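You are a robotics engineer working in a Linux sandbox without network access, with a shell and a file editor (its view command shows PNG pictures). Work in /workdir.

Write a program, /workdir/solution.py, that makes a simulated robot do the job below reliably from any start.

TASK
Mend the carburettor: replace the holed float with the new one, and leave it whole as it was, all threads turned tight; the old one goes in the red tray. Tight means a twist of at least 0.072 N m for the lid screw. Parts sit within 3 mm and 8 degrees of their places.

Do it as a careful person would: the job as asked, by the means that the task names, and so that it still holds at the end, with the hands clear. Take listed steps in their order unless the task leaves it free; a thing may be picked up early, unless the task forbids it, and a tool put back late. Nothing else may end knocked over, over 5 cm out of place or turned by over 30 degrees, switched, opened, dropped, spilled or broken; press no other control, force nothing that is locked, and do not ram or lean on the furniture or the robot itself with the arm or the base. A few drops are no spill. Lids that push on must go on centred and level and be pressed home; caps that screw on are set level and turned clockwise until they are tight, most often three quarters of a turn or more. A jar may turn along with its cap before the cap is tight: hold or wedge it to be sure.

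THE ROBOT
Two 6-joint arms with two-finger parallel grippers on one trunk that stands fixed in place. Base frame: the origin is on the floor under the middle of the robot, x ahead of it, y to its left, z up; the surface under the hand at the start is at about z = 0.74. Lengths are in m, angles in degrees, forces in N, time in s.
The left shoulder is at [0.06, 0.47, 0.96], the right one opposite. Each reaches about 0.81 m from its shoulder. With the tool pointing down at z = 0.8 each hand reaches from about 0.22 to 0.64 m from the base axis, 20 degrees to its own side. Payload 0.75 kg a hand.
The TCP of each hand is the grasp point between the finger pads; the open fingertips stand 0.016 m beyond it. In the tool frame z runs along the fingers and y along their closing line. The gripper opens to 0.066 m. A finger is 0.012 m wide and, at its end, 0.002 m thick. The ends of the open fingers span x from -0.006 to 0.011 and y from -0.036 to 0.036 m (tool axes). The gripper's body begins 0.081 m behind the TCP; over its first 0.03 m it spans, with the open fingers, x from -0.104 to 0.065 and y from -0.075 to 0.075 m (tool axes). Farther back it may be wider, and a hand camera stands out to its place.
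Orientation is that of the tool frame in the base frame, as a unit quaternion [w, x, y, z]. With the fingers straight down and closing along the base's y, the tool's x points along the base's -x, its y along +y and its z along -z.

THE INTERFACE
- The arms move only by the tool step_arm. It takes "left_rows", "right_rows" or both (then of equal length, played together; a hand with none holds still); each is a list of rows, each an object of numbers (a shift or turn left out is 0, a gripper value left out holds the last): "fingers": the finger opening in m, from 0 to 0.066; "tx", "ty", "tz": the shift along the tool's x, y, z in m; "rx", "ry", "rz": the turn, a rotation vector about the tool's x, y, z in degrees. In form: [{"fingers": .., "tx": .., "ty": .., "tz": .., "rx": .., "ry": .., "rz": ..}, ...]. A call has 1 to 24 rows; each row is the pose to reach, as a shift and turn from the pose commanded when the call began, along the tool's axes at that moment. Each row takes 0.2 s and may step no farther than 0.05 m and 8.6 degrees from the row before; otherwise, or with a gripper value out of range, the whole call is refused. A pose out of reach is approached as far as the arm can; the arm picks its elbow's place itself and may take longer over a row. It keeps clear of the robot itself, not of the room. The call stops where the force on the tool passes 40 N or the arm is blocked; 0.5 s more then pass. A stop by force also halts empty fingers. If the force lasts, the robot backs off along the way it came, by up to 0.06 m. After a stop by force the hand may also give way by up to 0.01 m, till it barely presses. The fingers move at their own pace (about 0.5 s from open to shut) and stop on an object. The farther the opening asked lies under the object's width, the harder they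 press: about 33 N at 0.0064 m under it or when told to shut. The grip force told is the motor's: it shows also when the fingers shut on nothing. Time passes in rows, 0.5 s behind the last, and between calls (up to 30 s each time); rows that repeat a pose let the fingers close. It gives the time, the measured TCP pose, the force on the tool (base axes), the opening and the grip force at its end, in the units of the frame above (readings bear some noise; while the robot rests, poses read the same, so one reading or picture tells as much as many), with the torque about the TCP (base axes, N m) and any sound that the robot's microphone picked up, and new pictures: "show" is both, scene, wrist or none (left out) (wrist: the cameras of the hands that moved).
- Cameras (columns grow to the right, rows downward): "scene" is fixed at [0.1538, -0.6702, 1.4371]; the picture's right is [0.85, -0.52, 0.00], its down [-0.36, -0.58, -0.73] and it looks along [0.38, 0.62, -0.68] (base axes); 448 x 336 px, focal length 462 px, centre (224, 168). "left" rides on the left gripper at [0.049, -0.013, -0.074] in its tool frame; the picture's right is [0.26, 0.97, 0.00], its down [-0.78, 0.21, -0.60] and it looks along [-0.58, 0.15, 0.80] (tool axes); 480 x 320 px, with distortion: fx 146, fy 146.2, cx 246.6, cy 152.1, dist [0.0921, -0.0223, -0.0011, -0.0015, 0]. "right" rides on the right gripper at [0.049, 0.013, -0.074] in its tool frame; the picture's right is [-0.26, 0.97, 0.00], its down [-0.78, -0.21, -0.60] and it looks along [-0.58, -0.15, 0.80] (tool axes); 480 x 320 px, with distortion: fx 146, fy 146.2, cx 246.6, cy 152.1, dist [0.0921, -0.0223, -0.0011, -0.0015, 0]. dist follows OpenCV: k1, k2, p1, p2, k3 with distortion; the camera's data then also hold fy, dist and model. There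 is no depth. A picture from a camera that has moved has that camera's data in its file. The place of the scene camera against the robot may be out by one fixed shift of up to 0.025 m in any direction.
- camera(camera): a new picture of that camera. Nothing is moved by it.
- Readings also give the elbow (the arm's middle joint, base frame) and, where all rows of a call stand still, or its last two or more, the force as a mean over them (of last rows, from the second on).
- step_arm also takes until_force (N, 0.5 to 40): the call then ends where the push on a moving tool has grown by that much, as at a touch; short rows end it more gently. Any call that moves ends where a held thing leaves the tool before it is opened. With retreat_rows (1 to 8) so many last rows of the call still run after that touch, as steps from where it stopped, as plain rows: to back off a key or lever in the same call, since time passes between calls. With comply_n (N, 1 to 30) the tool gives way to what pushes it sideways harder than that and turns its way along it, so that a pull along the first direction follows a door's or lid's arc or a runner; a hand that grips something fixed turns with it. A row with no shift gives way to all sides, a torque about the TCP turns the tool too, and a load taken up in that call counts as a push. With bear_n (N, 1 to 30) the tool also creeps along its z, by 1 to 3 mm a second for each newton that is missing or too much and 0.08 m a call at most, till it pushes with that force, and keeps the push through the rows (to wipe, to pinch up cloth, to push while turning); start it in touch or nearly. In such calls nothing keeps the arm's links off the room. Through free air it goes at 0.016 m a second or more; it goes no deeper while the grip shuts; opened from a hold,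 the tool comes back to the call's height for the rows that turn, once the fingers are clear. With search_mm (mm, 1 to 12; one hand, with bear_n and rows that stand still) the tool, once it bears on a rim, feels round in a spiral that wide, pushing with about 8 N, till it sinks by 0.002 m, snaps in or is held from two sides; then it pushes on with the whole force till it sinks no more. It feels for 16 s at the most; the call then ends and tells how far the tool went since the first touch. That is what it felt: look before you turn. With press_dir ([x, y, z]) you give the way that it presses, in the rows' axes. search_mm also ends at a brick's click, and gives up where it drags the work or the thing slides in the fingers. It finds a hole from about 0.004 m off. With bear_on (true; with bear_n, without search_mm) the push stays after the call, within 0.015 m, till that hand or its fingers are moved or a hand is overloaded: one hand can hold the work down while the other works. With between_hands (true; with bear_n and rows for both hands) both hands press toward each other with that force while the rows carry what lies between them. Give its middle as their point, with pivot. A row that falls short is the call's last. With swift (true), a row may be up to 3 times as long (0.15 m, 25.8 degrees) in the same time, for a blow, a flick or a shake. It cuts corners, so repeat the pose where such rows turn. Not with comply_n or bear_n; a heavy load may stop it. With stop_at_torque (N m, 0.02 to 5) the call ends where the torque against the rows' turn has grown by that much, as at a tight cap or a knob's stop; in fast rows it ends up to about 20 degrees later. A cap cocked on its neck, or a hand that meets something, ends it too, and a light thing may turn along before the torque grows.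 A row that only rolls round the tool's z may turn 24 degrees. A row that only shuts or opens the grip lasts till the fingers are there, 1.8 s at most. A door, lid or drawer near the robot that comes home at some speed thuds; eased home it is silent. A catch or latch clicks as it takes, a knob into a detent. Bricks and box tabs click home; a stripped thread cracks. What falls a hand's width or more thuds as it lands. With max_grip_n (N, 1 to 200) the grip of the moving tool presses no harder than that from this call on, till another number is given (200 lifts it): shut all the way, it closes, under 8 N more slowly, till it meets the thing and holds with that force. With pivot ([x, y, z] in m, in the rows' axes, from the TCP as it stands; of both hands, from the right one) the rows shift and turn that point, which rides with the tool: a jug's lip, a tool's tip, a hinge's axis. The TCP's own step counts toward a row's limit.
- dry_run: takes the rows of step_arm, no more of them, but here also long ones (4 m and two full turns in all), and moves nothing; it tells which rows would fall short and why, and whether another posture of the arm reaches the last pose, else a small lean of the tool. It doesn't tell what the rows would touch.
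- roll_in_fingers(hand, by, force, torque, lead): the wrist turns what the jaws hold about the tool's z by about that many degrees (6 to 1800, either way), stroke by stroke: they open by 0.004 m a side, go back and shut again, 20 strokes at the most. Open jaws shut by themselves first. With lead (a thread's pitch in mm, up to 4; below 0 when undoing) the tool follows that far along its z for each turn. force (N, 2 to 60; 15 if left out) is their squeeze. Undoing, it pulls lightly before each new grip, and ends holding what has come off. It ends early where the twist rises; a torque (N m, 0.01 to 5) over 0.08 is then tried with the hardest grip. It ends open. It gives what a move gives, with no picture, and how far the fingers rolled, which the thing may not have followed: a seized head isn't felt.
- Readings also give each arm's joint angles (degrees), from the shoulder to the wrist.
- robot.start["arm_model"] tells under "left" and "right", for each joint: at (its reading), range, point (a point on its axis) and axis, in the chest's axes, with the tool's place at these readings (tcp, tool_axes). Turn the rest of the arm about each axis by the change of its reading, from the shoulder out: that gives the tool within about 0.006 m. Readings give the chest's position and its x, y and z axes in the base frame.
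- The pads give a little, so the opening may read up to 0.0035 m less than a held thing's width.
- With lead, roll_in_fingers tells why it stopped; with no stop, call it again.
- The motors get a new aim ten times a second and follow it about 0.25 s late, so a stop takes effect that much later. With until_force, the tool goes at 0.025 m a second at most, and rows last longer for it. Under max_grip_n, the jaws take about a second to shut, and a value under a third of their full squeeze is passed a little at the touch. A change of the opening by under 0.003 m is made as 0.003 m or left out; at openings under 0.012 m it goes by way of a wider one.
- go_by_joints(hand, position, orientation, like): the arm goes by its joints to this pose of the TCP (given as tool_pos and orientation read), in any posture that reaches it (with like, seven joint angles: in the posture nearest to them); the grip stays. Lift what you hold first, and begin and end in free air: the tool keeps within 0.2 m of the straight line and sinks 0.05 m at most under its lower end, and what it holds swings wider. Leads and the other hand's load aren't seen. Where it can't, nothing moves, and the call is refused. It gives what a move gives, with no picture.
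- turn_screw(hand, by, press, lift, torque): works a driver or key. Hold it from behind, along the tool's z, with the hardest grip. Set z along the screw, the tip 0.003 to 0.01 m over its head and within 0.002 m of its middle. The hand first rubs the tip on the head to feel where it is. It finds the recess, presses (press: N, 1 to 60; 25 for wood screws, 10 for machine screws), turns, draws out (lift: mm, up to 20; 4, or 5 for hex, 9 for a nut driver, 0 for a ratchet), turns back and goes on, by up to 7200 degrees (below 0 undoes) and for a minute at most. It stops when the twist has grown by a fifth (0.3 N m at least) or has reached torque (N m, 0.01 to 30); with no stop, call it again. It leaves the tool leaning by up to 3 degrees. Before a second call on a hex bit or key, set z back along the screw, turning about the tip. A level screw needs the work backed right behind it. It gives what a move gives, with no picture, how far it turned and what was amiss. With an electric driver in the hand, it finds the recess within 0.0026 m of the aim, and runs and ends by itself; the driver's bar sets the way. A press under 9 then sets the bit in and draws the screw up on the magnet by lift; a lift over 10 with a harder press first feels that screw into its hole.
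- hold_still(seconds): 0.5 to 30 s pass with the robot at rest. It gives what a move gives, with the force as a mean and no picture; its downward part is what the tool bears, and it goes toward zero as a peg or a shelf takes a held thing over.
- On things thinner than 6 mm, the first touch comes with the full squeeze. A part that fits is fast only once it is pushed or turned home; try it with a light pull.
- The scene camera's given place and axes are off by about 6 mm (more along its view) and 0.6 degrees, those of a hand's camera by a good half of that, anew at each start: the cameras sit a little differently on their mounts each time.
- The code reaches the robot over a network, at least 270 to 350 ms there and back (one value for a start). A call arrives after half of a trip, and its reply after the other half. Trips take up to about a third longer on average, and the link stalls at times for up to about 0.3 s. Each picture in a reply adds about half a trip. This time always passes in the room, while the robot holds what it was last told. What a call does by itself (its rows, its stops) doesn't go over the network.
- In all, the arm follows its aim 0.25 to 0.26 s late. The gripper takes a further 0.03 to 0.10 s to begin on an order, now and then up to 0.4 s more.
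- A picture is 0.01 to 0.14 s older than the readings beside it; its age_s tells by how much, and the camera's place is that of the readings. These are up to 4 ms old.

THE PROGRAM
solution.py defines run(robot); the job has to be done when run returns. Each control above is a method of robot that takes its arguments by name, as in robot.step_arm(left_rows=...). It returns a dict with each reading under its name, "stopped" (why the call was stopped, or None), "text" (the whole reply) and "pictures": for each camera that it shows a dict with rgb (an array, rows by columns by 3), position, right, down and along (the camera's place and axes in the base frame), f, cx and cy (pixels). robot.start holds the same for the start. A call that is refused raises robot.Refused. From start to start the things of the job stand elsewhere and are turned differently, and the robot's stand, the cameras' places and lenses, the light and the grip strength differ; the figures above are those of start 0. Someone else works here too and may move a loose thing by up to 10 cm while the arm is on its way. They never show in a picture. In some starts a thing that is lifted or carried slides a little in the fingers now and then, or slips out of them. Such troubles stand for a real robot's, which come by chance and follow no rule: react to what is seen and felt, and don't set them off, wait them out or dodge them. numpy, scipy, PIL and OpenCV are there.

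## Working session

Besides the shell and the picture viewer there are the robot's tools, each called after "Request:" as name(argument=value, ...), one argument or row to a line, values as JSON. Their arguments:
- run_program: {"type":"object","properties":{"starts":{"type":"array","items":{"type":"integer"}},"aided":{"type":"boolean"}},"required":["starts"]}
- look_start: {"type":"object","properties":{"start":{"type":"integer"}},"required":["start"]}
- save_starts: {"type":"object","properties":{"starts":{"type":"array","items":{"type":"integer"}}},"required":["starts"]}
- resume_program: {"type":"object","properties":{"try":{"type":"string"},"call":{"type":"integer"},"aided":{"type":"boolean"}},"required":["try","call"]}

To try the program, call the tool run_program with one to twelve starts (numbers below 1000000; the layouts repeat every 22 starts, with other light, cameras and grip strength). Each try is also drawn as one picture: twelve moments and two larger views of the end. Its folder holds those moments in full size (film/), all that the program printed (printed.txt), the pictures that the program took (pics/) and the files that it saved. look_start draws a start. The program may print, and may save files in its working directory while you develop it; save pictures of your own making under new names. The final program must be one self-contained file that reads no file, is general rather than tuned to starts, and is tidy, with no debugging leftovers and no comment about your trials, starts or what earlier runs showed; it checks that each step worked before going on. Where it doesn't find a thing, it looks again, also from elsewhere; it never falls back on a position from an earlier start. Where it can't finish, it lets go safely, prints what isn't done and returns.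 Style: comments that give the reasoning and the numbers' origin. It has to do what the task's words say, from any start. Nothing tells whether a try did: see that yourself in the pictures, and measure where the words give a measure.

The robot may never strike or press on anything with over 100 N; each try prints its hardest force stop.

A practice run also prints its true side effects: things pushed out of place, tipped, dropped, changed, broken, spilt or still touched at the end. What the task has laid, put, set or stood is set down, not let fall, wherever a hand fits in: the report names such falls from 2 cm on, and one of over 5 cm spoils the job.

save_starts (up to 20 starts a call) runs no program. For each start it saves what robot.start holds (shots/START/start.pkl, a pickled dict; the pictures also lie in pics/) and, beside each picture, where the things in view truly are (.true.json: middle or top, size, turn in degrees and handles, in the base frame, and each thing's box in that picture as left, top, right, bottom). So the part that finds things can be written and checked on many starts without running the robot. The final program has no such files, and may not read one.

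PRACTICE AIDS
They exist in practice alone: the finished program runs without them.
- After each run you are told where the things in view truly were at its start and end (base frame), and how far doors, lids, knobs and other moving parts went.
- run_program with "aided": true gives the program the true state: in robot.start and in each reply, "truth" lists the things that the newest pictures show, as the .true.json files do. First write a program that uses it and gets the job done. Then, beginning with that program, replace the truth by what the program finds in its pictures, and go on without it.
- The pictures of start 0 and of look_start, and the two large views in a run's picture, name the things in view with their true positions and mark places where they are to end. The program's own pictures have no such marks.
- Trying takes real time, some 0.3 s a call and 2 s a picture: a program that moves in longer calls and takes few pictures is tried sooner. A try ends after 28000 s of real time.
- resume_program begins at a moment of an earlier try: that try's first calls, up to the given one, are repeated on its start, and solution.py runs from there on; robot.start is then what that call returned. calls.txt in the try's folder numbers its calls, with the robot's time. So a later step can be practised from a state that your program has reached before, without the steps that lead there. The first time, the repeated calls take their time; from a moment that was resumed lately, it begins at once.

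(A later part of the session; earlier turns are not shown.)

```bash
cd /workdir && ls && wc -l src/*.py && cat src/f_job.py
```

```text
exp
pics
py
runs
shots
solution.py
src
src_040
src_047
src_051
src_052
src_053
src_old
start0
tools
view
   66 src/a_geometry.py
  294 src/b_vision.py
  179 src/c_models.py
  327 src/d_arm.py
  278 src/e_things.py
  571 src/f_job.py
 1715 total


# -------------------------------------------------------------------- the job

class Job:
    """Takes the carburettor apart and puts it together again, one arm at a time."""

    STEEPEST = 38          # lean of the fingers, in degrees, at which the hand still clears the bench
    STEEPEST_IN_BORE = 24  # and at which they still fit into the chamber beside the float's stem
    STROKE = 88.0          # degrees; further round, the fingers would meet the lid's boss
    RISE = Screw.PITCH * STROKE / 360

    def __init__(self, robot):
        self.arms = [Arm(robot, "right"), Arm(robot, "left")]
        self.bench = Bench()
        self.arm = None  # the one that is over the bench
        self.calibrated = []

    # -- arms

    def park(self, arm):
        """Draw an arm back to its own side, well over the bench."""
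        point = np.array([0.25, 0.38 * arm.side, BENCH_HEIGHT + 0.26]) - arm.origin + arm.error[6:9]
        arm.travel(hand_pose(point, 0))

    def other_arm(self):
        return next(arm for arm in self.arms if arm is not self.arm)

    def use(self, arm):
        """Make room for an arm, and calibrate it the first time."""
        if arm is not self.arm:
            self.park(self.arm or self.arms[1])
            self.arm = arm
        if arm not in self.calibrated:
            self.calibrate(arm)
            self.calibrated.append(arm)
        return arm

    def calibrate(self, arm):
        """Find the camera's place on the hand, and then the hand's place by the carburettor."""
        points = [(0.02, 0)] if self.calibrated else [(0.46, -0.1), (0.46, -0.25), (0.46, 0.05), (0.36, -0.1)]
        nominal, best = arm.mount, 0.0
        for tries, (swing, point) in enumerate(itertools.product((0, 35, -35, 15, -15), points)):
            arm.travel(arm.view_of(point, 0.22, swing))
            if best < 0.65:
                shots = []
                for opening in (OPEN, 0.042, 0.02):
                    arm.set_fingers(opening)
                    shots.append((arm.look(), arm.opening))
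                mount, matched = fit_mount(nominal, shots)
                if matched > best:
                    arm.mount, best = mount, matched
            # A true fit explains two thirds of the fingers' outline or more, unless the light is very poor.
            if best > 0.62 - 0.06 * tries and self.bench.find_carburettor(arm):
                break
        else:
            raise Failure("the carburettor is nowhere to be seen")
        # Views from other sides tell the joints' offsets from one another.
        for height, swing in ((0.17, -50 * arm.side), (0.15, 0), (0.19, 40 * arm.side)):
            arm.travel(arm.view_of((0.02, 0), height, swing))
            if not self.bench.look(arm).located and not self.bench.find_carburettor(arm):
                raise Failure("the carburettor cannot be made out from close by")

    def survey(self):
        bench, (right, left) = self.bench, self.arms
        self.use(right)
        left.origin = right.origin - right.error[6:9]
        for point in bench.VIEWS[1:4]:
            right.travel(right.view_of(point, 0.2))
            picture = bench.look(right)
            for thing in (bench.tray, bench.new_float, bench.block):
                bench.spot(right, picture, thing)
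        for thing in (bench.tray, bench.new_float):
            if thing.pose is None:
                self.find(thing)
        # Each screw goes to the arm that reaches it upright, or else to the right one.
        for screw in bench.screws:
            screw.arm = min(self.arms, key=lambda arm: max(arm.distance(bench.lid_hole(screw)[:3, 3]), 0.6))

    def find(self, thing):
        """Search for a thing with the arm at work, and then, if its hand is free, with the other."""
        if self.bench.search(self.arm, thing):
            return
        if self.arm.held or not self.bench.search(self.use(self.other_arm()), thing):
            raise Failure(f"the {thing.name} is nowhere to be seen")

    def confirm(self, picture, thing):
        """Make sure that a thing on the bench is still where the hand is making for."""
        planned = thing.pose
        if not self.bench.spot(self.arm, picture, thing):
            self.find(thing)
            raise Mishap(f"the {thing.name} was not where it had been")
        if np.linalg.norm((thing.pose - planned)[:3, 3]) > 0.025:
            raise Mishap(f"the {thing.name} has been moved")

    def persist(self, step, *arguments):
        """Do a step, and after a mishap free the hand and begin it again."""
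        for _ in range(5):
            try:
                return step(*arguments)
            except Mishap as mishap:
                trouble = mishap
                print(f"Trying again: {mishap}.")
                self.free_hand()
        raise Failure(str(trouble))

    def free_hand(self):
        """Set down whatever the hand holds, and raise it."""
        arm = self.arm
        if not arm.held:
            arm.set_fingers(max(arm.opening, 0.014))
        arm.move(arm.within_reach(shift(z=0.02) @ arm.tool()), pace=0.006)
        if arm.held and arm.held not in self.bench.screws:
            self.set_aside(arm, [arm])

    # -- carrying

    def hand_yaw(self, arm, thing, T):
        """How the hand is turned at a thing's pose: leaning outward then reaches farthest."""
        if thing in self.bench.screws:
            return -90 * arm.side
        if thing is self.bench.lid and max(arm.distance([T[:2, 3], (0, 0)])) < UPRIGHT_REACH + 0.015:
            return yaw_of(T) - 90 * arm.side  # the camera is then over an ear, and sees how the lid is turned
        return arm.bearing(T[:3, 3])

    def lean_for(self, arm, thing, T):
        """The least lean at which an arm can lift a thing straight up from a pose, and some to spare."""
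        yaw = self.hand_yaw(arm, thing, T)
        point = thing.grip_point(T) + (0, 0, 0.045)
        for lean in range(0, self.STEEPEST + 1, 2):
            if arm.posture(hand_pose(point, yaw, lean, thing.pad)) is not None:
                return lean + 2 * (lean > 0)
        return np.inf

    def grip(self, arm, thing, T):
        """Shut the fingers on a thing that stands at a pose, and note how it sits in them."""
        arm.set_fingers(0)
        if abs(arm.opening - thing.width) > 0.0025:
            arm.set_fingers(thing.opening)
            raise Mishap(f"the fingers missed the {thing.name}")
        thing.hold = self.hold_of(arm, thing, T)
        thing.pose, thing.seated, arm.held = None, False, thing

    def hold_of(self, arm, thing, T):
        """The pads centre a thing and bring its axis into their plane."""
        tool = arm.tool()
        point = apply(inverse(tool), thing.grip_point(T)) * (1, 0, 1)
        lean = np.degrees(np.arctan2(-tool[2, 0], -tool[2, 2]))
        yaw = yaw_of(T) - yaw_of(tool @ DOWN)
        return shift(*point) @ DOWN @ turn("y", lean) @ turn("z", yaw) @ shift(z=-thing.grip_height)

    def release(self, arm):
        """Open the fingers and lift them off; returns the thing."""
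        arm.relax()
        thing, arm.held = arm.held, None
        T = arm.tool() @ thing.hold
        thing.yaw = yaw_of(T)
        thing.pose = shift(*T[:3, 3]) @ turn("z", thing.yaw)
        arm.set_fingers(thing.width + 0.014)
        arm.move(arm.within_reach(shift(z=0.025) @ arm.tool(), thing.pad), pace=0.005)
        return thing

    def pick(self, arm, thing, lean):
        def target(height):
            point = thing.grip_point(thing.pose) + (0, 0, height)
            return hand_pose(point, self.hand_yaw(arm, thing, thing.pose), lean, thing.pad)

        def check():
            picture = self.bench.look(arm)
            if not thing.seated and thing is not self.bench.old_float:
                self.confirm(picture, thing)

        self.use(arm)
        arm.travel(arm.within_reach(target(0.075), thing.pad), fingers=thing.opening)
        check()
        arm.move(target(0.028), pace=0.01)
        check()
        arm.settle(target(0.022), 1.2 * MM, 2.5 * MM)
        arm.move(target(0), pace=0.004)
        arm.settle(target(0), 1.5 * MM, 1.2 * MM, tries=4)
        lifted = target(0.045)
        self.grip(arm, thing, thing.pose)
        arm.move(lifted, pace=0.005)

    def holding_at(self, arm, T, yaw=None):
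        """The tool's pose that brings the held thing to T, or turned about T's axis so that the hand has `yaw`."""
        tool = T @ inverse(arm.held.hold)
        if yaw is not None:
            tool = T @ turn("z", yaw - yaw_of(tool @ DOWN)) @ inverse(arm.held.hold)
        return tool

    def lower(self, arm, target):
        """Bring the tool down to a pose, or until it rests; returns how far above the pose that is.

        The arm is soft, so aiming 3 mm too deep presses with only a few newtons.
        """
        for beyond in (0.003, 0.005, 0.007):
            arm.move(shift(z=-beyond) @ target, pace=0.003, touching=True)
            height = arm.tool()[2, 3] - target[2, 3]
            if height < 1.5 * MM or arm.force[2] > 9:  # friction alone reads up to 5 N
                break
        return height

    def set_down(self, arm, T, yaw):
        target = self.holding_at(arm, T, yaw)
        arm.move(arm.within_reach(shift(z=0.012) @ target, arm.held.pad), pace=0.01)
        self.bench.look(arm)
        self.lower(arm, arm.within_reach(target, arm.held.pad))
        self.release(arm).pose[2, 3] = T[2, 3]

    def set_aside(self, arm, arms):
        """Stand the held thing on a free spot that the given arms can reach."""
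        bench, thing, spot = self.bench, arm.held, None
        for point in bench.VIEWS:
            last, spot = spot, bench.free_spot(thing, arms)
            if spot is None:
                arm.travel(arm.view_of(point, 0.2))
            elif last is not None and np.linalg.norm((spot - last)[:3, 3]) < 0.03:
                break  # it is still free when seen from above it
            else:
                above = self.holding_at(arm, shift(z=0.115) @ spot, self.hand_yaw(arm, thing, spot))
                arm.travel(arm.within_reach(above))
            bench.look(arm)
        if spot is None:
            raise Failure(f"there is no room to set the {thing.name} down")
        self.set_down(arm, spot, self.hand_yaw(arm, thing, spot))

    def put_in_tray(self, arm):
        bench, tray = self.bench, self.bench.tray
        for _ in range(3):
            planned = tray.pose
            yaw = arm.bearing(planned[:3, 3])
            arm.travel(arm.within_reach(self.holding_at(arm, shift(z=0.09) @ planned, yaw)))
            if not bench.spot(arm, bench.look(arm), tray):
                self.find(tray)
            if np.linalg.norm((tray.pose - planned)[:3, 3]) < 0.02:
                break
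        floor = tray.pose @ shift(z=TRAY_FLOOR * MM)
        if arm.posture(self.holding_at(arm, floor, yaw)) is None:
            floor = shift(*-0.02 * unit(arm.offset(floor[:3, 3]))) @ floor  # 8 mm are still left to the wall
        if arm.posture(self.holding_at(arm, floor, yaw)) is None:
            raise Mishap("the tray is out of this hand's reach")
        self.set_down(arm, floor, yaw)

    def fit_in(self, arm, seat, depth, yaw):
        """Lower the held thing straight into the chamber, which it enters by `depth`."""
        bench, thing = self.bench, arm.held

        def target(height):
            return arm.within_reach(self.holding_at(arm, shift(z=height) @ seat, yaw), thing.pad)

        arm.travel(target(depth + 0.025))
        bench.fit_hold(arm, bench.look(arm))
        for _ in range(4):
            arm.move(target(depth + 0.008), pace=0.006)
            picture = bench.look(arm)
            bench.fit_hold(arm, picture)
            arm.settle(target(depth + 0.005), 0.7 * MM, 1.5 * MM, 0.7, tries=15)
            # A deep part is tried at the mouth first, so that a miss presses no harder.
            stages = [depth - 0.006, 0] if depth > 0.01 else [0]
            if picture.located and all(self.lower(arm, target(height)) < 2.5 * MM + depth / 20 for height in stages):
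                self.release(arm)
                thing.pose, thing.seated = seat, True
                return
        raise Mishap(f"the {thing.name} will not go in")

    def carry(self, thing, goal, put):
        """Bring a thing to the pose goal() and put(arm) it there; by way of the bench if no arm reaches both."""
        for _ in range(3):
            if thing.pose is None:
                self.find(thing)
            leans = {arm: (self.lean_for(arm, thing, thing.pose), self.lean_for(arm, thing, goal()))
                     for arm in self.arms}
            arm = min(self.arms, key=lambda a: max(leans[a]) + 5 * (a is not self.arm))
            in_bore = thing.seated or np.linalg.norm(goal()[:2, 3]) < MM
            if max(leans[arm]) <= (self.STEEPEST_IN_BORE if in_bore else self.STEEPEST):
                self.pick(arm, thing, max(leans[arm]))
                return put(arm)
            self.move_aside(thing, [min(self.arms, key=lambda a: leans[a][1])])
        raise Failure(f"neither arm can bring the {thing.name} to its place")

    def move_aside(self, thing, takers):
        """Move a thing to a free spot within easy reach of the arms that will need it."""
        if thing.pose is None:
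            self.find(thing)
        leans = {arm: self.lean_for(arm, thing, thing.pose) for arm in self.arms}
        arm = min(self.arms, key=lambda a: leans[a] + 5 * (a is not self.arm))
        arms = [a for a in self.arms if a is arm or a in takers]
        spot, lean = self.bench.free_spot(thing, arms), leans[arm]
        if spot is not None:
            lean = max(lean, self.lean_for(arm, thing, spot))
        if np.isinf(lean):
            raise Failure(f"the {thing.name} is out of reach")
        self.pick(arm, thing, lean)
        self.set_aside(arm, arms)

    # -- screws

    def at_head(self, arm, screw, hole, height, yaw, lean=0.0):
        """The fingers round a screw's head that stands `height` over a hole."""
        point = screw.grip_point(shift(z=height) @ hole)
        target = arm.within_reach(hand_pose(point, yaw, lean, screw.pad), screw.pad)
        # Leaning lowers a corner of the open fingertips, 7 mm from their middle.
        return shift(z=0.007 * np.sin(np.radians(tilt_of(target @ DOWN)))) @ target

    def approach(self, arm, target, opening):
        """Bring the open fingers to a pose just over a screw, without brushing it."""
        if np.linalg.norm(arm.miss(target)[3:5]) > 0.025:
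            arm.travel(shift(z=0.02) @ target, fingers=opening)
            self.bench.look(arm)
        else:
            arm.set_fingers(opening)
            rise = (target - arm.tool())[2, 3]
            if rise > 0.004:
                arm.move(shift(z=rise) @ arm.tool(), pace=0.004)
        arm.move(target, pace=0.006)

    def inspect(self, arm, screw):
        """Look at a screw in the lid from close above, and measure how far its head stands out."""
        bench, hole = self.bench, self.bench.lid_hole(screw)
        for yaw in (-90, -70, -110):
            self.approach(arm, self.at_head(arm, screw, hole, 0.014, yaw * arm.side), screw.opening)
            picture = bench.look(arm)
            lift = bench.head_lift(arm, picture, hole)
            if picture.located and lift is not None:
                screw.lift = float(np.clip(lift, 0, Screw.TRAVEL))
                return lift
        raise Failure(f"the {screw.name} cannot be seen in the lid")

    def straddle(self, arm, screw, hole):
        """Lower the open fingers on either side of a screw's head until their tips rest; returns whether they do.

        Only 2.8 mm of the head are straight-sided, and touch gives the height better than sight does.
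        """
        yaw = -90 * arm.side
        arm.settle(self.at_head(arm, screw, hole, 0.013, yaw), 1.0 * MM, 3 * MM)
        return self.lower(arm, self.at_head(arm, screw, hole, 0, yaw)) < 1.5 * MM

    def swivel(self, arm, screw, degrees, fingers, pace=20.0):
        """Turn the hand about a screw in the lid; returns whether it ends round the head with its tips on the lid."""
        rest = self.at_head(arm, screw, self.bench.lid_hole(screw), -MM, -90 * arm.side)
        arm.swivel(rest, screw.pad, degrees, fingers, pace)
        off = apply(arm.tool(), screw.pad) - apply(rest, screw.pad)
        aside, lean = np.linalg.norm(off[:2]), tilt_of(arm.tool() @ DOWN) - tilt_of(rest @ DOWN)
        # A tip that has come down on the head stands at least 2.8 mm higher, but a centred one clears it.
        return aside < 2.5 * MM and lean < 3 and off[2] < (4 * MM if aside < 1.3 * MM else 1.6 * MM + screw.lift / 2)

    def regrip(self, arm, screw, sense):
        """Bring the open fingers round a screw's head, ready for a stroke."""
        hole, yaw = self.bench.lid_hole(screw), -90 * arm.side - sense * self.STROKE / 2
        for attempt in range(9):
            if attempt % 3 == 2:
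                self.inspect(arm, screw)
            if apply(arm.tool(), screw.pad)[2] > hole[2, 3] + 0.011:
                self.straddle(arm, screw, hole)
            if self.swivel(arm, screw, yaw - yaw_of(arm.tool() @ DOWN), screw.opening):
                return
        raise Mishap(f"the fingers will not settle round the {screw.name}")

    def stroke(self, arm, screw, sense, degrees=STROKE, pace=20.0):
        """Turn a screw by a stroke of the wrist: anticlockwise for sense 1, clockwise for -1."""
        for attempt in range(6):
            if attempt % 2:
                self.inspect(arm, screw)
            self.regrip(arm, screw, sense)
            self.swivel(arm, screw, sense * degrees, 0, pace)
            if abs(arm.opening - screw.width) < 1.2 * MM:
                screw.lift = float(np.clip(screw.lift + sense * self.RISE, 0, Screw.TRAVEL))
                return
        raise Mishap(f"the fingers keep missing the {screw.name}")

    def wind(self, arm, screw, sense, strokes, pace=20.0):
        for _ in range(strokes):
            self.stroke(arm, screw, sense, pace=pace)

    def draw_out(self, arm, screw):
        """Pull lightly on a screw while turning it; returns whether it came."""
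        self.stroke(arm, screw, 1, self.STROKE - 25)
        low, point = arm.tool(), apply(arm.tool(), screw.pad)
        screw.hold = self.hold_of(arm, screw, self.bench.lid_hole(screw) @ shift(z=Screw.TRAVEL))
        # The arm is so soft that a thread which still holds just keeps it down.
        arm.move(shift(*point) @ shift(z=0.009) @ turn("z", 20) @ shift(*-point) @ low, pace=0.003, touching=True)
        if arm.opening > screw.width / 2 and arm.tool()[2, 3] - low[2, 3] > 0.004:
            screw.seated, arm.held = False, screw
            arm.move(arm.within_reach(shift(z=0.012) @ arm.tool(), screw.pad), pace=0.004)
            return True
        self.lower(arm, low)
        return False

    def plant(self, arm, screw, hole, spot_mouth, depth):
        """Stand the held screw `depth` deep in hole(screw), whose mouth spot_mouth(arm, picture, screw) finds.

        With 1 mm of play it may take some pecks.
        """
        def tip():
            return apply(screw.hold, (0, 0, -SHANK * MM))

        def target(place, height, aside=0.0):
            T = shift(*place[:3, 3]) @ shift(y=aside, z=height + SHANK * MM)
            return arm.within_reach(self.holding_at(arm, T, -90 * arm.side), tip())

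        def check():
            picture = self.bench.look(arm)
            self.bench.fit_screw_hold(arm, picture)
            return spot_mouth(arm, picture, screw)

        arm.travel(target(hole(screw), 0.045))
        mouth = check()
        # The pads fix the screw's tip crosswise, but along them it may have tipped unseen.
        for aside in MM * np.array([0, 0, 1, -1, 0, 2, -2, 1, -1, 3, -3, 0, 4, -4, 2, -2]):
            arm.move(target(mouth, 0.012), pace=0.006)
            mouth = check()
            arm.settle(target(mouth, 0.003, aside), 0.5 * MM, 1 * MM, tries=15)
            arm.move(target(mouth, -0.005, aside), pace=0.002, touching=True)
            if mouth[2, 3] - apply(arm.tool(), tip())[2] > 0.002:
                if np.linalg.norm((hole(screw) - mouth)[:2, 3]) > 0.7 * MM:
                    # The shank draws a turned lid back until the tip is over the thread.
                    arm.settle(target(hole(screw), -0.0035, aside), 0.5 * MM, 1.5 * MM)
                if self.lower(arm, target(hole(screw), -depth, aside)) < 2 * MM:
                    self.release(arm).pose = None
                    return
            arm.move(arm.within_reach(shift(z=0.008) @ arm.tool(), tip()), pace=0.004)
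        raise Failure(f"the {screw.name} will not go into its hole")

    def spot_block_hole(self, arm, picture, screw):
        self.confirm(picture, self.bench.block)
        return self.bench.block_hole(screw)

    def unscrew(self, arm, screw):
        """Undo a screw until it comes away in the fingers."""
        for _ in range(8):
            lift = self.inspect(arm, screw)
            if lift > 0.9 * MM:
                break
            self.wind(arm, screw, 1, 3, pace=4.0)  # a tight screw gives way only slowly to fingers
            self.wind(arm, screw, 1, 9)
        else:
            raise Failure(f"the {screw.name} will not come undone")
        for _ in range(8):
            self.wind(arm, screw, 1, max(round((Screw.TRAVEL - screw.lift) / self.RISE), 0) + 2)
            if self.draw_out(arm, screw):
                return
        raise Failure(f"the {screw.name} will not come out")

    def take_out(self, screw):
        """Unscrew a screw and stand it in the block; on its flat tip on the bench if the block is too far off."""
        bench, arm = self.bench, self.use(screw.arm)
        if not arm.held:
            self.unscrew(arm, screw)
        if bench.block.pose is not None and arm.distance(bench.block_hole(screw)[:3, 3]) < UPRIGHT_REACH + 0.015:
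            self.plant(arm, screw, bench.block_hole, self.spot_block_hole, 0.003)
            screw.in_block = True
        else:
            self.set_aside(arm, [arm])

    def fetch(self, arm, screw):
        """Pick up a parked screw, with the fingertips 1 mm under its head.

        It would be cocked if they closed off its middle, or touched the light block and dragged it along.
        """
        bench = self.bench

        def target(height):
            return self.at_head(arm, screw, screw.pose, height - 0.0026, -90 * arm.side)

        def find(picture):
            if not bench.spot_screw(arm, picture, screw):
                raise Mishap(f"the {screw.name} is not where it was stood")

        screw.pose = bench.place_of(arm, screw)
        for height, go in ((0.05, arm.travel), (0.016, arm.move)):
            go(target(height), 0.02)
            picture = bench.look(arm)
            if screw.in_block:
                self.confirm(picture, bench.block)
                screw.pose = bench.place_of(arm, screw)
        find(picture)
        arm.settle(target(0.01), 1.0 * MM, 3 * MM)
        arm.move(target(0), pace=0.003)
        for _ in range(5):
            find(bench.look(arm))
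            if np.all(np.abs(arm.miss(target(0))[3:]) < MM * np.array([2, 0.7, 1.5])):
                break
            arm.settle(target(0), 0.5 * MM, 0.8 * MM, tries=6)
        self.grip(arm, screw, screw.pose)
        screw.in_block = False
        arm.move(arm.within_reach(shift(z=0.02) @ arm.tool(), screw.pad), pace=0.003)

    def put_back(self, screw):
        """Stand a parked screw in its hole in the lid."""
        bench, arm = self.bench, self.use(screw.arm)
        if screw.in_block or screw.pose is not None:
            self.fetch(arm, screw)
        if arm.held:
            self.plant(arm, screw, bench.lid_hole, bench.spot_lid_hole, 0.006)
        screw.seated, bench.lid.pose = True, SEAT
        self.inspect(arm, screw)

    def tighten(self, screw):
        """Run a screw down until its head is on the lid, and then turn it tight."""
        arm = self.use(screw.arm)
        for _ in range(8):
            if self.inspect(arm, screw) < 0.7 * MM:
                break
            self.wind(arm, screw, -1, max(round(screw.lift / self.RISE) - 2, 4))
        else:
            raise Failure(f"the {screw.name} does not go down its thread")
        if screw.owed is None:
            self.wind(arm, screw, -1, 8)
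            screw.owed = int(np.clip(6 + 2.5 * (33 - arm.grip), 6, 40))
        while screw.owed:
            self.stroke(arm, screw, -1, pace=4.0)
            screw.owed -= 1
        self.inspect(arm, screw)

    # -- steps

    def remove_lid(self):
        self.move_aside(self.bench.lid, [])

    def remove_old_float(self):
        bench = self.bench
        self.carry(bench.old_float, lambda: bench.tray.pose, self.put_in_tray)

    def fit_new_float(self):
        seat, depth = shift(z=CHAMBER_FLOOR * MM), (RIM - CHAMBER_FLOOR) * MM
        self.carry(self.bench.new_float, lambda: seat, lambda arm: self.fit_in(arm, seat, depth, arm.bearing((0, 0))))

    def replace_lid(self):
        bench = self.bench
        self.carry(bench.lid, lambda: SEAT, lambda arm: self.fit_in(arm, SEAT, SPIGOT * MM, None))
        arm = self.arm
        # From here the camera looks straight down on the lid, which shows clear of the fingers.
        arm.move(arm.within_reach(hand_pose((0, -0.035 * arm.side, 0.125), -90 * arm.side)), 0.03)
        if not bench.check_lid(arm):
            raise Mishap("the lid does not sit square on the chamber")

    def steps(self):
        right, left = self.bench.screws
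        return [
            ("find the carburettor and the parts", self.survey),
            ("take the right screw out", self.take_out, right),
            ("take the left screw out", self.take_out, left),
            ("lift the lid off", self.remove_lid),
            ("put the holed float in the red tray", self.remove_old_float),
            ("put the new float in the chamber", self.fit_new_float),
            ("put the lid back on", self.replace_lid),
            ("put the left screw back", self.put_back, left),
            ("put the right screw back", self.put_back, right),
            ("tighten the right screw", self.tighten, right),
            ("tighten the left screw", self.tighten, left),
        ]


def run(robot):
    job = Job(robot)
    steps = job.steps()
    try:
        while steps:
            job.persist(*steps[0][1:])
            steps.pop(0)
        print("The carburettor is mended.")
    except (Failure, robot.Refused) as trouble:
        print(f"Giving up: {trouble}. Not done: " + "; ".join(step[0] for step in steps) + ".")
    try:
        job.free_hand()
        if job.arm.held:
            job.set_aside(job.arm, [job.arm])
        job.park(job.arm)
    except (Failure, robot.Refused) as trouble:
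        print(f"The hand could not be drawn back: {trouble}.")
```

```bash
cd /workdir && cat src/e_things.py
```

```text
# --------------------------------------------------------------------- things

class Thing:
    """A loose thing: its shape, how it is gripped, and where it is."""

    def __init__(self, name, solids, grip_height=0.0, pad=(0, 0, 0), width=0.0, opening=0.0, foot=0.0):
        self.name, self.solids = name, solids
        self.grip_height = grip_height * MM  # this point of its axis goes to ...
        self.pad = np.array(pad) * MM        # ... this point between the fingertips
        self.width, self.opening = width * MM, opening * MM
        self.foot = foot * MM                # how far it reaches below its frame
        points = np.vstack([solid.points for solid in solids])
        self.size = np.ptp(points, axis=0)
        self.radius = np.linalg.norm(points[:, :2], axis=1).max()
        self.pose = None   # where it stands, if that is known
        self.hold = None   # its pose in the tool, while a hand has it
        self.yaw = 0.0     # as last seen, to tell its two alike ends apart
        self.seated = False  # in its place on the carburettor

    def grip_point(self, T):
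        return apply(T, (0, 0, self.grip_height))


class Screw(Thing):
    PITCH = 0.7 * MM   # an M4 thread
    TRAVEL = 3.5 * MM  # how far the head rises until the thread lets go

    def __init__(self, side):
        # The fingertips, which are centred at x = 3 mm, come down to 1.7 mm above the head's under face.
        super().__init__("left screw" if side > 0 else "right screw", SCREW, 3.7, (3, 0, 14), 7.7, 14, SHANK)
        self.side = side
        self.lift = 0.0    # of its head over the lid
        self.owed = None   # slow strokes that it still needs to be tight
        self.arm = None    # the one that turns it
        self.in_block = False


class Bench:
    """What is known of the bench and the things on it, and how the hand cameras find it out."""

    CELL = 5 * MM
    # Points to look at, round the carburettor, when searching.
    VIEWS = MM * np.array([(0, 0), (20, 130), (30, -150), (-130, 0), (110, 120), (110, -90),
                           (-120, 160), (-100, -200), (40, 240), (60, -260)])

    def __init__(self):
        self.lid = Thing("lid", LID, 17, (2, 0, 11), 22.5, 40, SPIGOT)
        self.old_float = Thing("holed float", DULL_FLOAT, 40, (2, 0, 9), 10.2, 25)
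        self.new_float = Thing("new float", FLOAT, 40, (2, 0, 9), 10.2, 30)
        self.block = Thing("screw block", BLOCK)
        self.tray = Thing("red tray", TRAY)
        self.screws = [Screw(-1), Screw(1)]
        self.things = [self.lid, self.old_float, self.new_float, self.block, self.tray, *self.screws]
        self.lid.pose, self.old_float.pose = SEAT, shift(z=CHAMBER_FLOOR * MM)
        for thing in (self.lid, self.old_float, *self.screws):
            thing.seated = True
        xs, ys = np.arange(-0.3, 0.2, self.CELL), np.arange(-0.35, 0.35, self.CELL)
        self.cells = np.stack(np.meshgrid(xs, ys, [0.0], indexing="ij"), -1)[:, :, 0]
        self.bare = np.zeros(self.cells.shape[:2], bool)

    # -- where things are

    def lid_hole(self, screw):
        return SEAT @ shift(y=screw.side * SCREW_Y * MM, z=LID_TOP * MM)

    def block_hole(self, screw):
        return self.block.pose @ shift(x=screw.side * BLOCK_HOLE * MM, z=BLOCK_TOP * MM)

    def place_of(self, arm, thing):
        if thing is arm.held:
            return arm.tool() @ thing.hold
        if thing in self.screws and thing.seated:
            return self.lid_hole(thing) @ shift(z=thing.lift)
        if thing in self.screws and thing.in_block and self.block.pose is not None:
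            return self.block_hole(thing) @ shift(z=BLOCK_LIFT * MM)
        return thing.pose

    def solids(self, arm, *without):
        """The known things in the frame of an arm's camera."""
        to_camera = inverse(arm.camera())
        places = [(thing, self.place_of(arm, thing)) for thing in self.things if thing not in without]
        return [(solid, to_camera @ T) for thing, T in places if T is not None for solid in thing.solids]

    def surroundings(self, arm, *without):
        """All that may hide something or stand behind it."""
        to_camera = inverse(arm.camera())
        return self.solids(arm, *without) + [(solid, to_camera) for solid in BODY] + arm.fingers()

    # -- looking

    def locate(self, arm, picture, reaches):
        """Learn the arm's true pose from the carburettor, which is bolted down."""
        if self.lid.seated:
            return arm.locate(picture, BODY + moved(LID, self.lid.pose), self.solids(arm, self.lid), reaches)
        return arm.locate(picture, BODY, self.solids(arm), reaches)

    def look(self, arm):
        picture = arm.look()
        picture.located = any(self.locate(arm, picture, reaches).used for reaches in ((4, 3, 2), (9, 6, 4, 3, 2)))
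        picture.names = colour_names(picture, arm.camera())
        if arm.tool()[2, 3] > 0.13:
            self.map_bare(arm, picture)
        return picture

    def find_carburettor(self, arm):
        """Put the work frame on the blue patch that has the carburettor's outline.

        The engine's base and the leaflet's drawings are blue too, but fail the outline.
        """
        picture, camera = arm.look(), arm.camera()
        names = colour_names(picture, camera)
        best, most, origins = None, 40, [arm.origin]
        for plate, length, width in patches(picture, camera, names == "blue", 0.005, gap=9):
            if 0.07 < length < 0.2 and width > 0.04:
                origins.append(arm.origin + (plate[:3, 3] - BODY[0].points.mean(0)) * (1, 1, 0))
        for origin in origins:
            trial = copy.copy(arm)
            trial.origin = origin
            fit = self.locate(trial, picture, (12, 8, 5, 3, 2))
            if fit.used and fit.matched > most:
                best, most = trial, fit.matched
        if best:
            arm.origin, arm.error, arm.doubt = best.origin, best.error, best.doubt
        return best is not None

    def fit_thing(self, arm, picture, thing, guess, spread, reaches):
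        """The pose of a thing near a guess and how much outline bears it out; None if it isn't there."""
        riders = [screw for screw in self.screws if screw.in_block] if thing is self.block else []
        others, to_camera = self.surroundings(arm, thing, *riders), inverse(arm.camera())
        fit = fit_model(picture, thing.solids, lambda v: to_camera @ guess @ small_move(v), spread, others, reaches)
        T = guess @ small_move(fit.values)
        scene = [(solid, to_camera @ T) for solid in thing.solids] + others
        if fit.matched >= 12 and fit.share >= 0.6 and colour_share(picture, picture.names, scene,
                                                                    len(thing.solids)) >= 0.55:
            return T, fit.matched
        return None

    def spot(self, arm, picture, thing):
        """Find a thing that stands on the bench: where it was last, or else anywhere in the picture."""
        def standing(T, yaw):
            return shift(T[0, 3], T[1, 3], thing.foot + np.clip(T[2, 3] - thing.foot, -2 * MM, 2 * MM)) @ turn("z", yaw)

        # The arm's idea of the bench's height is good to 2 mm, of its level to a third of a degree.
        spread = [0.005, 0.005, 0.15, 8 * MM, 8 * MM, 2 * MM]
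        found = []
        if thing.pose is not None:
            found.append(self.fit_thing(arm, picture, thing, standing(thing.pose, thing.yaw), spread, (6, 4, 3, 2)))
        if not any(found):
            long_way = 90 * (thing.size[1] > thing.size[0] + MM)
            mask = picture.names == thing.solids[0].colour
            for patch, length, width in patches(picture, arm.camera(), mask, thing.size[2] / 2):
                sizes = np.array([length, width]) / np.sort(thing.size[:2])[::-1]
                if 0.6 < sizes.min() and sizes.max() < 2.2 and np.linalg.norm(patch[:2, 3]) < 0.36:
                    yaw = thing.yaw + wrap(yaw_of(patch) - long_way - thing.yaw, 180)
                    found.append(self.fit_thing(arm, picture, thing, standing(patch @ shift(z=thing.foot), yaw), spread, (8, 5, 3, 2)))
        if any(found):
            thing.pose = max(filter(None, found), key=lambda result: result[1])[0]
            thing.yaw = yaw_of(thing.pose)
        return any(found)

    def search(self, arm, thing):
        """Look round the bench for a thing, beginning where it was last; returns whether it was found."""
        last = [] if thing.pose is None else [thing.pose[:2, 3]]
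        for point in last + list(self.VIEWS):
            arm.travel(arm.view_of(point, 0.2), fingers=None if arm.held else 0.02)
            if self.spot(arm, self.look(arm), thing):
                return True
        thing.pose = None
        return False

    def fit_hold(self, arm, picture):
        """Measure how the held thing sits in the fingers. The pads leave it free to slide and to tip between them."""
        thing = arm.held
        about = shift(*thing.pad)
        # Tipping and sliding along the line of sight look much alike, so it counts
        # as upright as it was picked up unless that leaves the outline unexplained.
        stages = [(0.015, (3, 2, 2)), (0.3, (8, 5, 3, 2, 2))]
        others, needed = self.surroundings(arm, thing), 15
        if thing is self.lid:
            stages, needed = [(tipping, (6,) + reaches) for tipping, reaches in stages], 30

        def hold(v):
            return about @ small_move(v) @ inverse(about) @ thing.hold

        for tipping, reaches in stages:
            spread = [0.003, tipping, 0.12 if thing is self.lid else 0.01, 2 * MM, 0.3 * MM, 1.2 * MM]
            fit = fit_model(picture, thing.solids, lambda v: inverse(arm.mount) @ hold(v), spread, others, reaches, 2.0)
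            if fit.matched >= needed and fit.share >= 0.6:
                thing.hold = hold(fit.values)
                return True
        return False

    def check_lid(self, arm):
        """Whether the lid lies flat on the chamber with its holes over the threads, to half a millimetre."""
        self.lid.seated = False
        picture = self.look(arm)
        self.lid.seated = True
        to_camera = inverse(arm.camera())
        fit = fit_model(picture, LID, lambda v: to_camera @ SEAT @ small_move(v),
                        [0.05, 0.05, 0.15, 1.5 * MM, 1.5 * MM, 2 * MM], self.surroundings(arm, self.lid), (7, 4, 3, 2, 2))
        off = small_move(fit.values)
        home = (picture.located and fit.matched >= 30 and abs(yaw_of(off)) < 1.3 and tilt_of(off) < 3
                and np.linalg.norm(off[:3, 3]) < 2 * MM)
        self.lid.pose = SEAT if home else SEAT @ off
        return home

    def head_lift(self, arm, picture, hole):
        """How far a screw's head stands over the mouth of a hole, to about 0.5 mm; None if there is no head."""
        poses = [hole @ shift(x=x, z=z) for x in MM * np.arange(-1.5, 1.6, 0.3) for z in MM * np.arange(-3, 9, 0.2)]
        T = match_screw(picture, arm.camera(), poses, 0.0)
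        return None if T is None else T[2, 3] - hole[2, 3]

    def spot_screw(self, arm, picture, screw):
        """Find a parked screw within 6 mm of where it should stand; returns whether it is there."""
        for reach in (6 * MM, 1 * MM):
            steps = np.linspace(-reach, reach, 15)
            T = match_screw(picture, arm.camera(), [shift(x, y) @ screw.pose for x in steps for y in steps],
                            MM * (BLOCK_LIFT if screw.in_block else SHANK))
            if T is None:
                return False
            screw.pose = T
        return True

    def fit_screw_hold(self, arm, picture):
        """Measure where along the pads the held screw sits. It is too small for its tipping to show."""
        screw = arm.held
        holds = [shift(x=x) @ screw.hold for x in MM * np.arange(-4, 4.1, 0.2)]
        hold = match_screw(picture, arm.mount, holds, SHANK * MM)
        screw.hold = screw.hold if hold is None else hold

    def spot_lid_hole(self, arm, picture, screw):
        """Where a screw's empty hole in the lid is. Without screws, the lid turns on its spigot at a touch."""
        hole = self.lid_hole(screw)
        found = match_hole(picture, arm.camera(), [turn("z", yaw) @ hole @ shift(y=y * MM)
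                                                   for yaw in np.arange(-16, 16, 0.3) for y in np.arange(-2, 2.1, 0.4)])
        if found is not None:
            self.lid.pose = SEAT @ turn("z", yaw_of(found))
        return self.lid.pose @ inverse(SEAT) @ hole

    # -- free room

    def map_bare(self, arm, picture):
        """Note which cells of the bench show nothing but bench."""
        points = apply(inverse(arm.camera()), self.cells.reshape(-1, 3))
        pixels = picture.project(points)
        seen = np.flatnonzero(picture.shows(pixels) & (points[:, 2] > 0.1) & (np.linalg.norm(points, axis=1) < 0.45))
        solids = self.surroundings(arm)
        for margin in ((5, 5), (5, -5), (-5, 5), (-5, -5), (0, 0)):  # known things' edges blur into the bench
            seen = seen[first_hits(picture.rays(pixels[seen] + margin), solids)[0] < 0]
        # The screwdriver's shaft mirrors the bench's colour, but shows as a thin line.
        light = picture.rgb.mean(2).astype(np.uint8)
        line = np.abs(np.log((cv2.GaussianBlur(light, (3, 3), 0) + 10.0) / (cv2.medianBlur(light, 15) + 10.0))) > 0.2
        plain = cv2.erode(((picture.names == "bench") & ~line).astype(np.uint8), np.ones((3, 3), np.uint8))
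        columns, rows = pixels[seen].round().astype(int).T
        self.bare.flat[seen] = plain[rows, columns]

    def room(self, moving):
        """For each cell, the distance to the nearest thing other than `moving`, or to what hasn't been seen."""
        room = cv2.distanceTransform(np.pad(self.bare, 1).astype(np.uint8), cv2.DIST_L2, 5)[1:-1, 1:-1] * self.CELL
        for thing in self.things:
            if thing is not moving and thing.pose is not None:
                beyond = np.abs(apply(inverse(thing.pose), self.cells)[..., :2]) - thing.size[:2] / 2
                room = np.minimum(room, np.linalg.norm(np.maximum(beyond, 0), axis=-1))
        return room

    def free_spot(self, thing, arms):
        """A free place for a thing, as easy as may be for the given arms to reach."""
        room, needed = self.room(thing), max(thing.radius, 0.025) + 0.01
        # The hand needs more room beside the carburettor, which is taller than the fingers are long.
        near = np.linalg.norm(self.cells - BODY[0].points.mean(0), axis=-1)
        cost = 0.3 * near + 3 * np.maximum(0.14 - near, 0) - np.minimum(room, needed + 0.025)
        cost += sum(3 * np.maximum(arm.distance(self.cells) - UPRIGHT_REACH + 0.02, 0) for arm in arms)
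        cost[(room < needed) | (self.cells[..., 0] > 0.04)] = np.inf  # the leaflet stands behind
        if np.isinf(cost.min()):
            return None
        return shift(*self.cells.reshape(-1, 3)[np.argmin(cost)]) @ shift(z=thing.foot)
```

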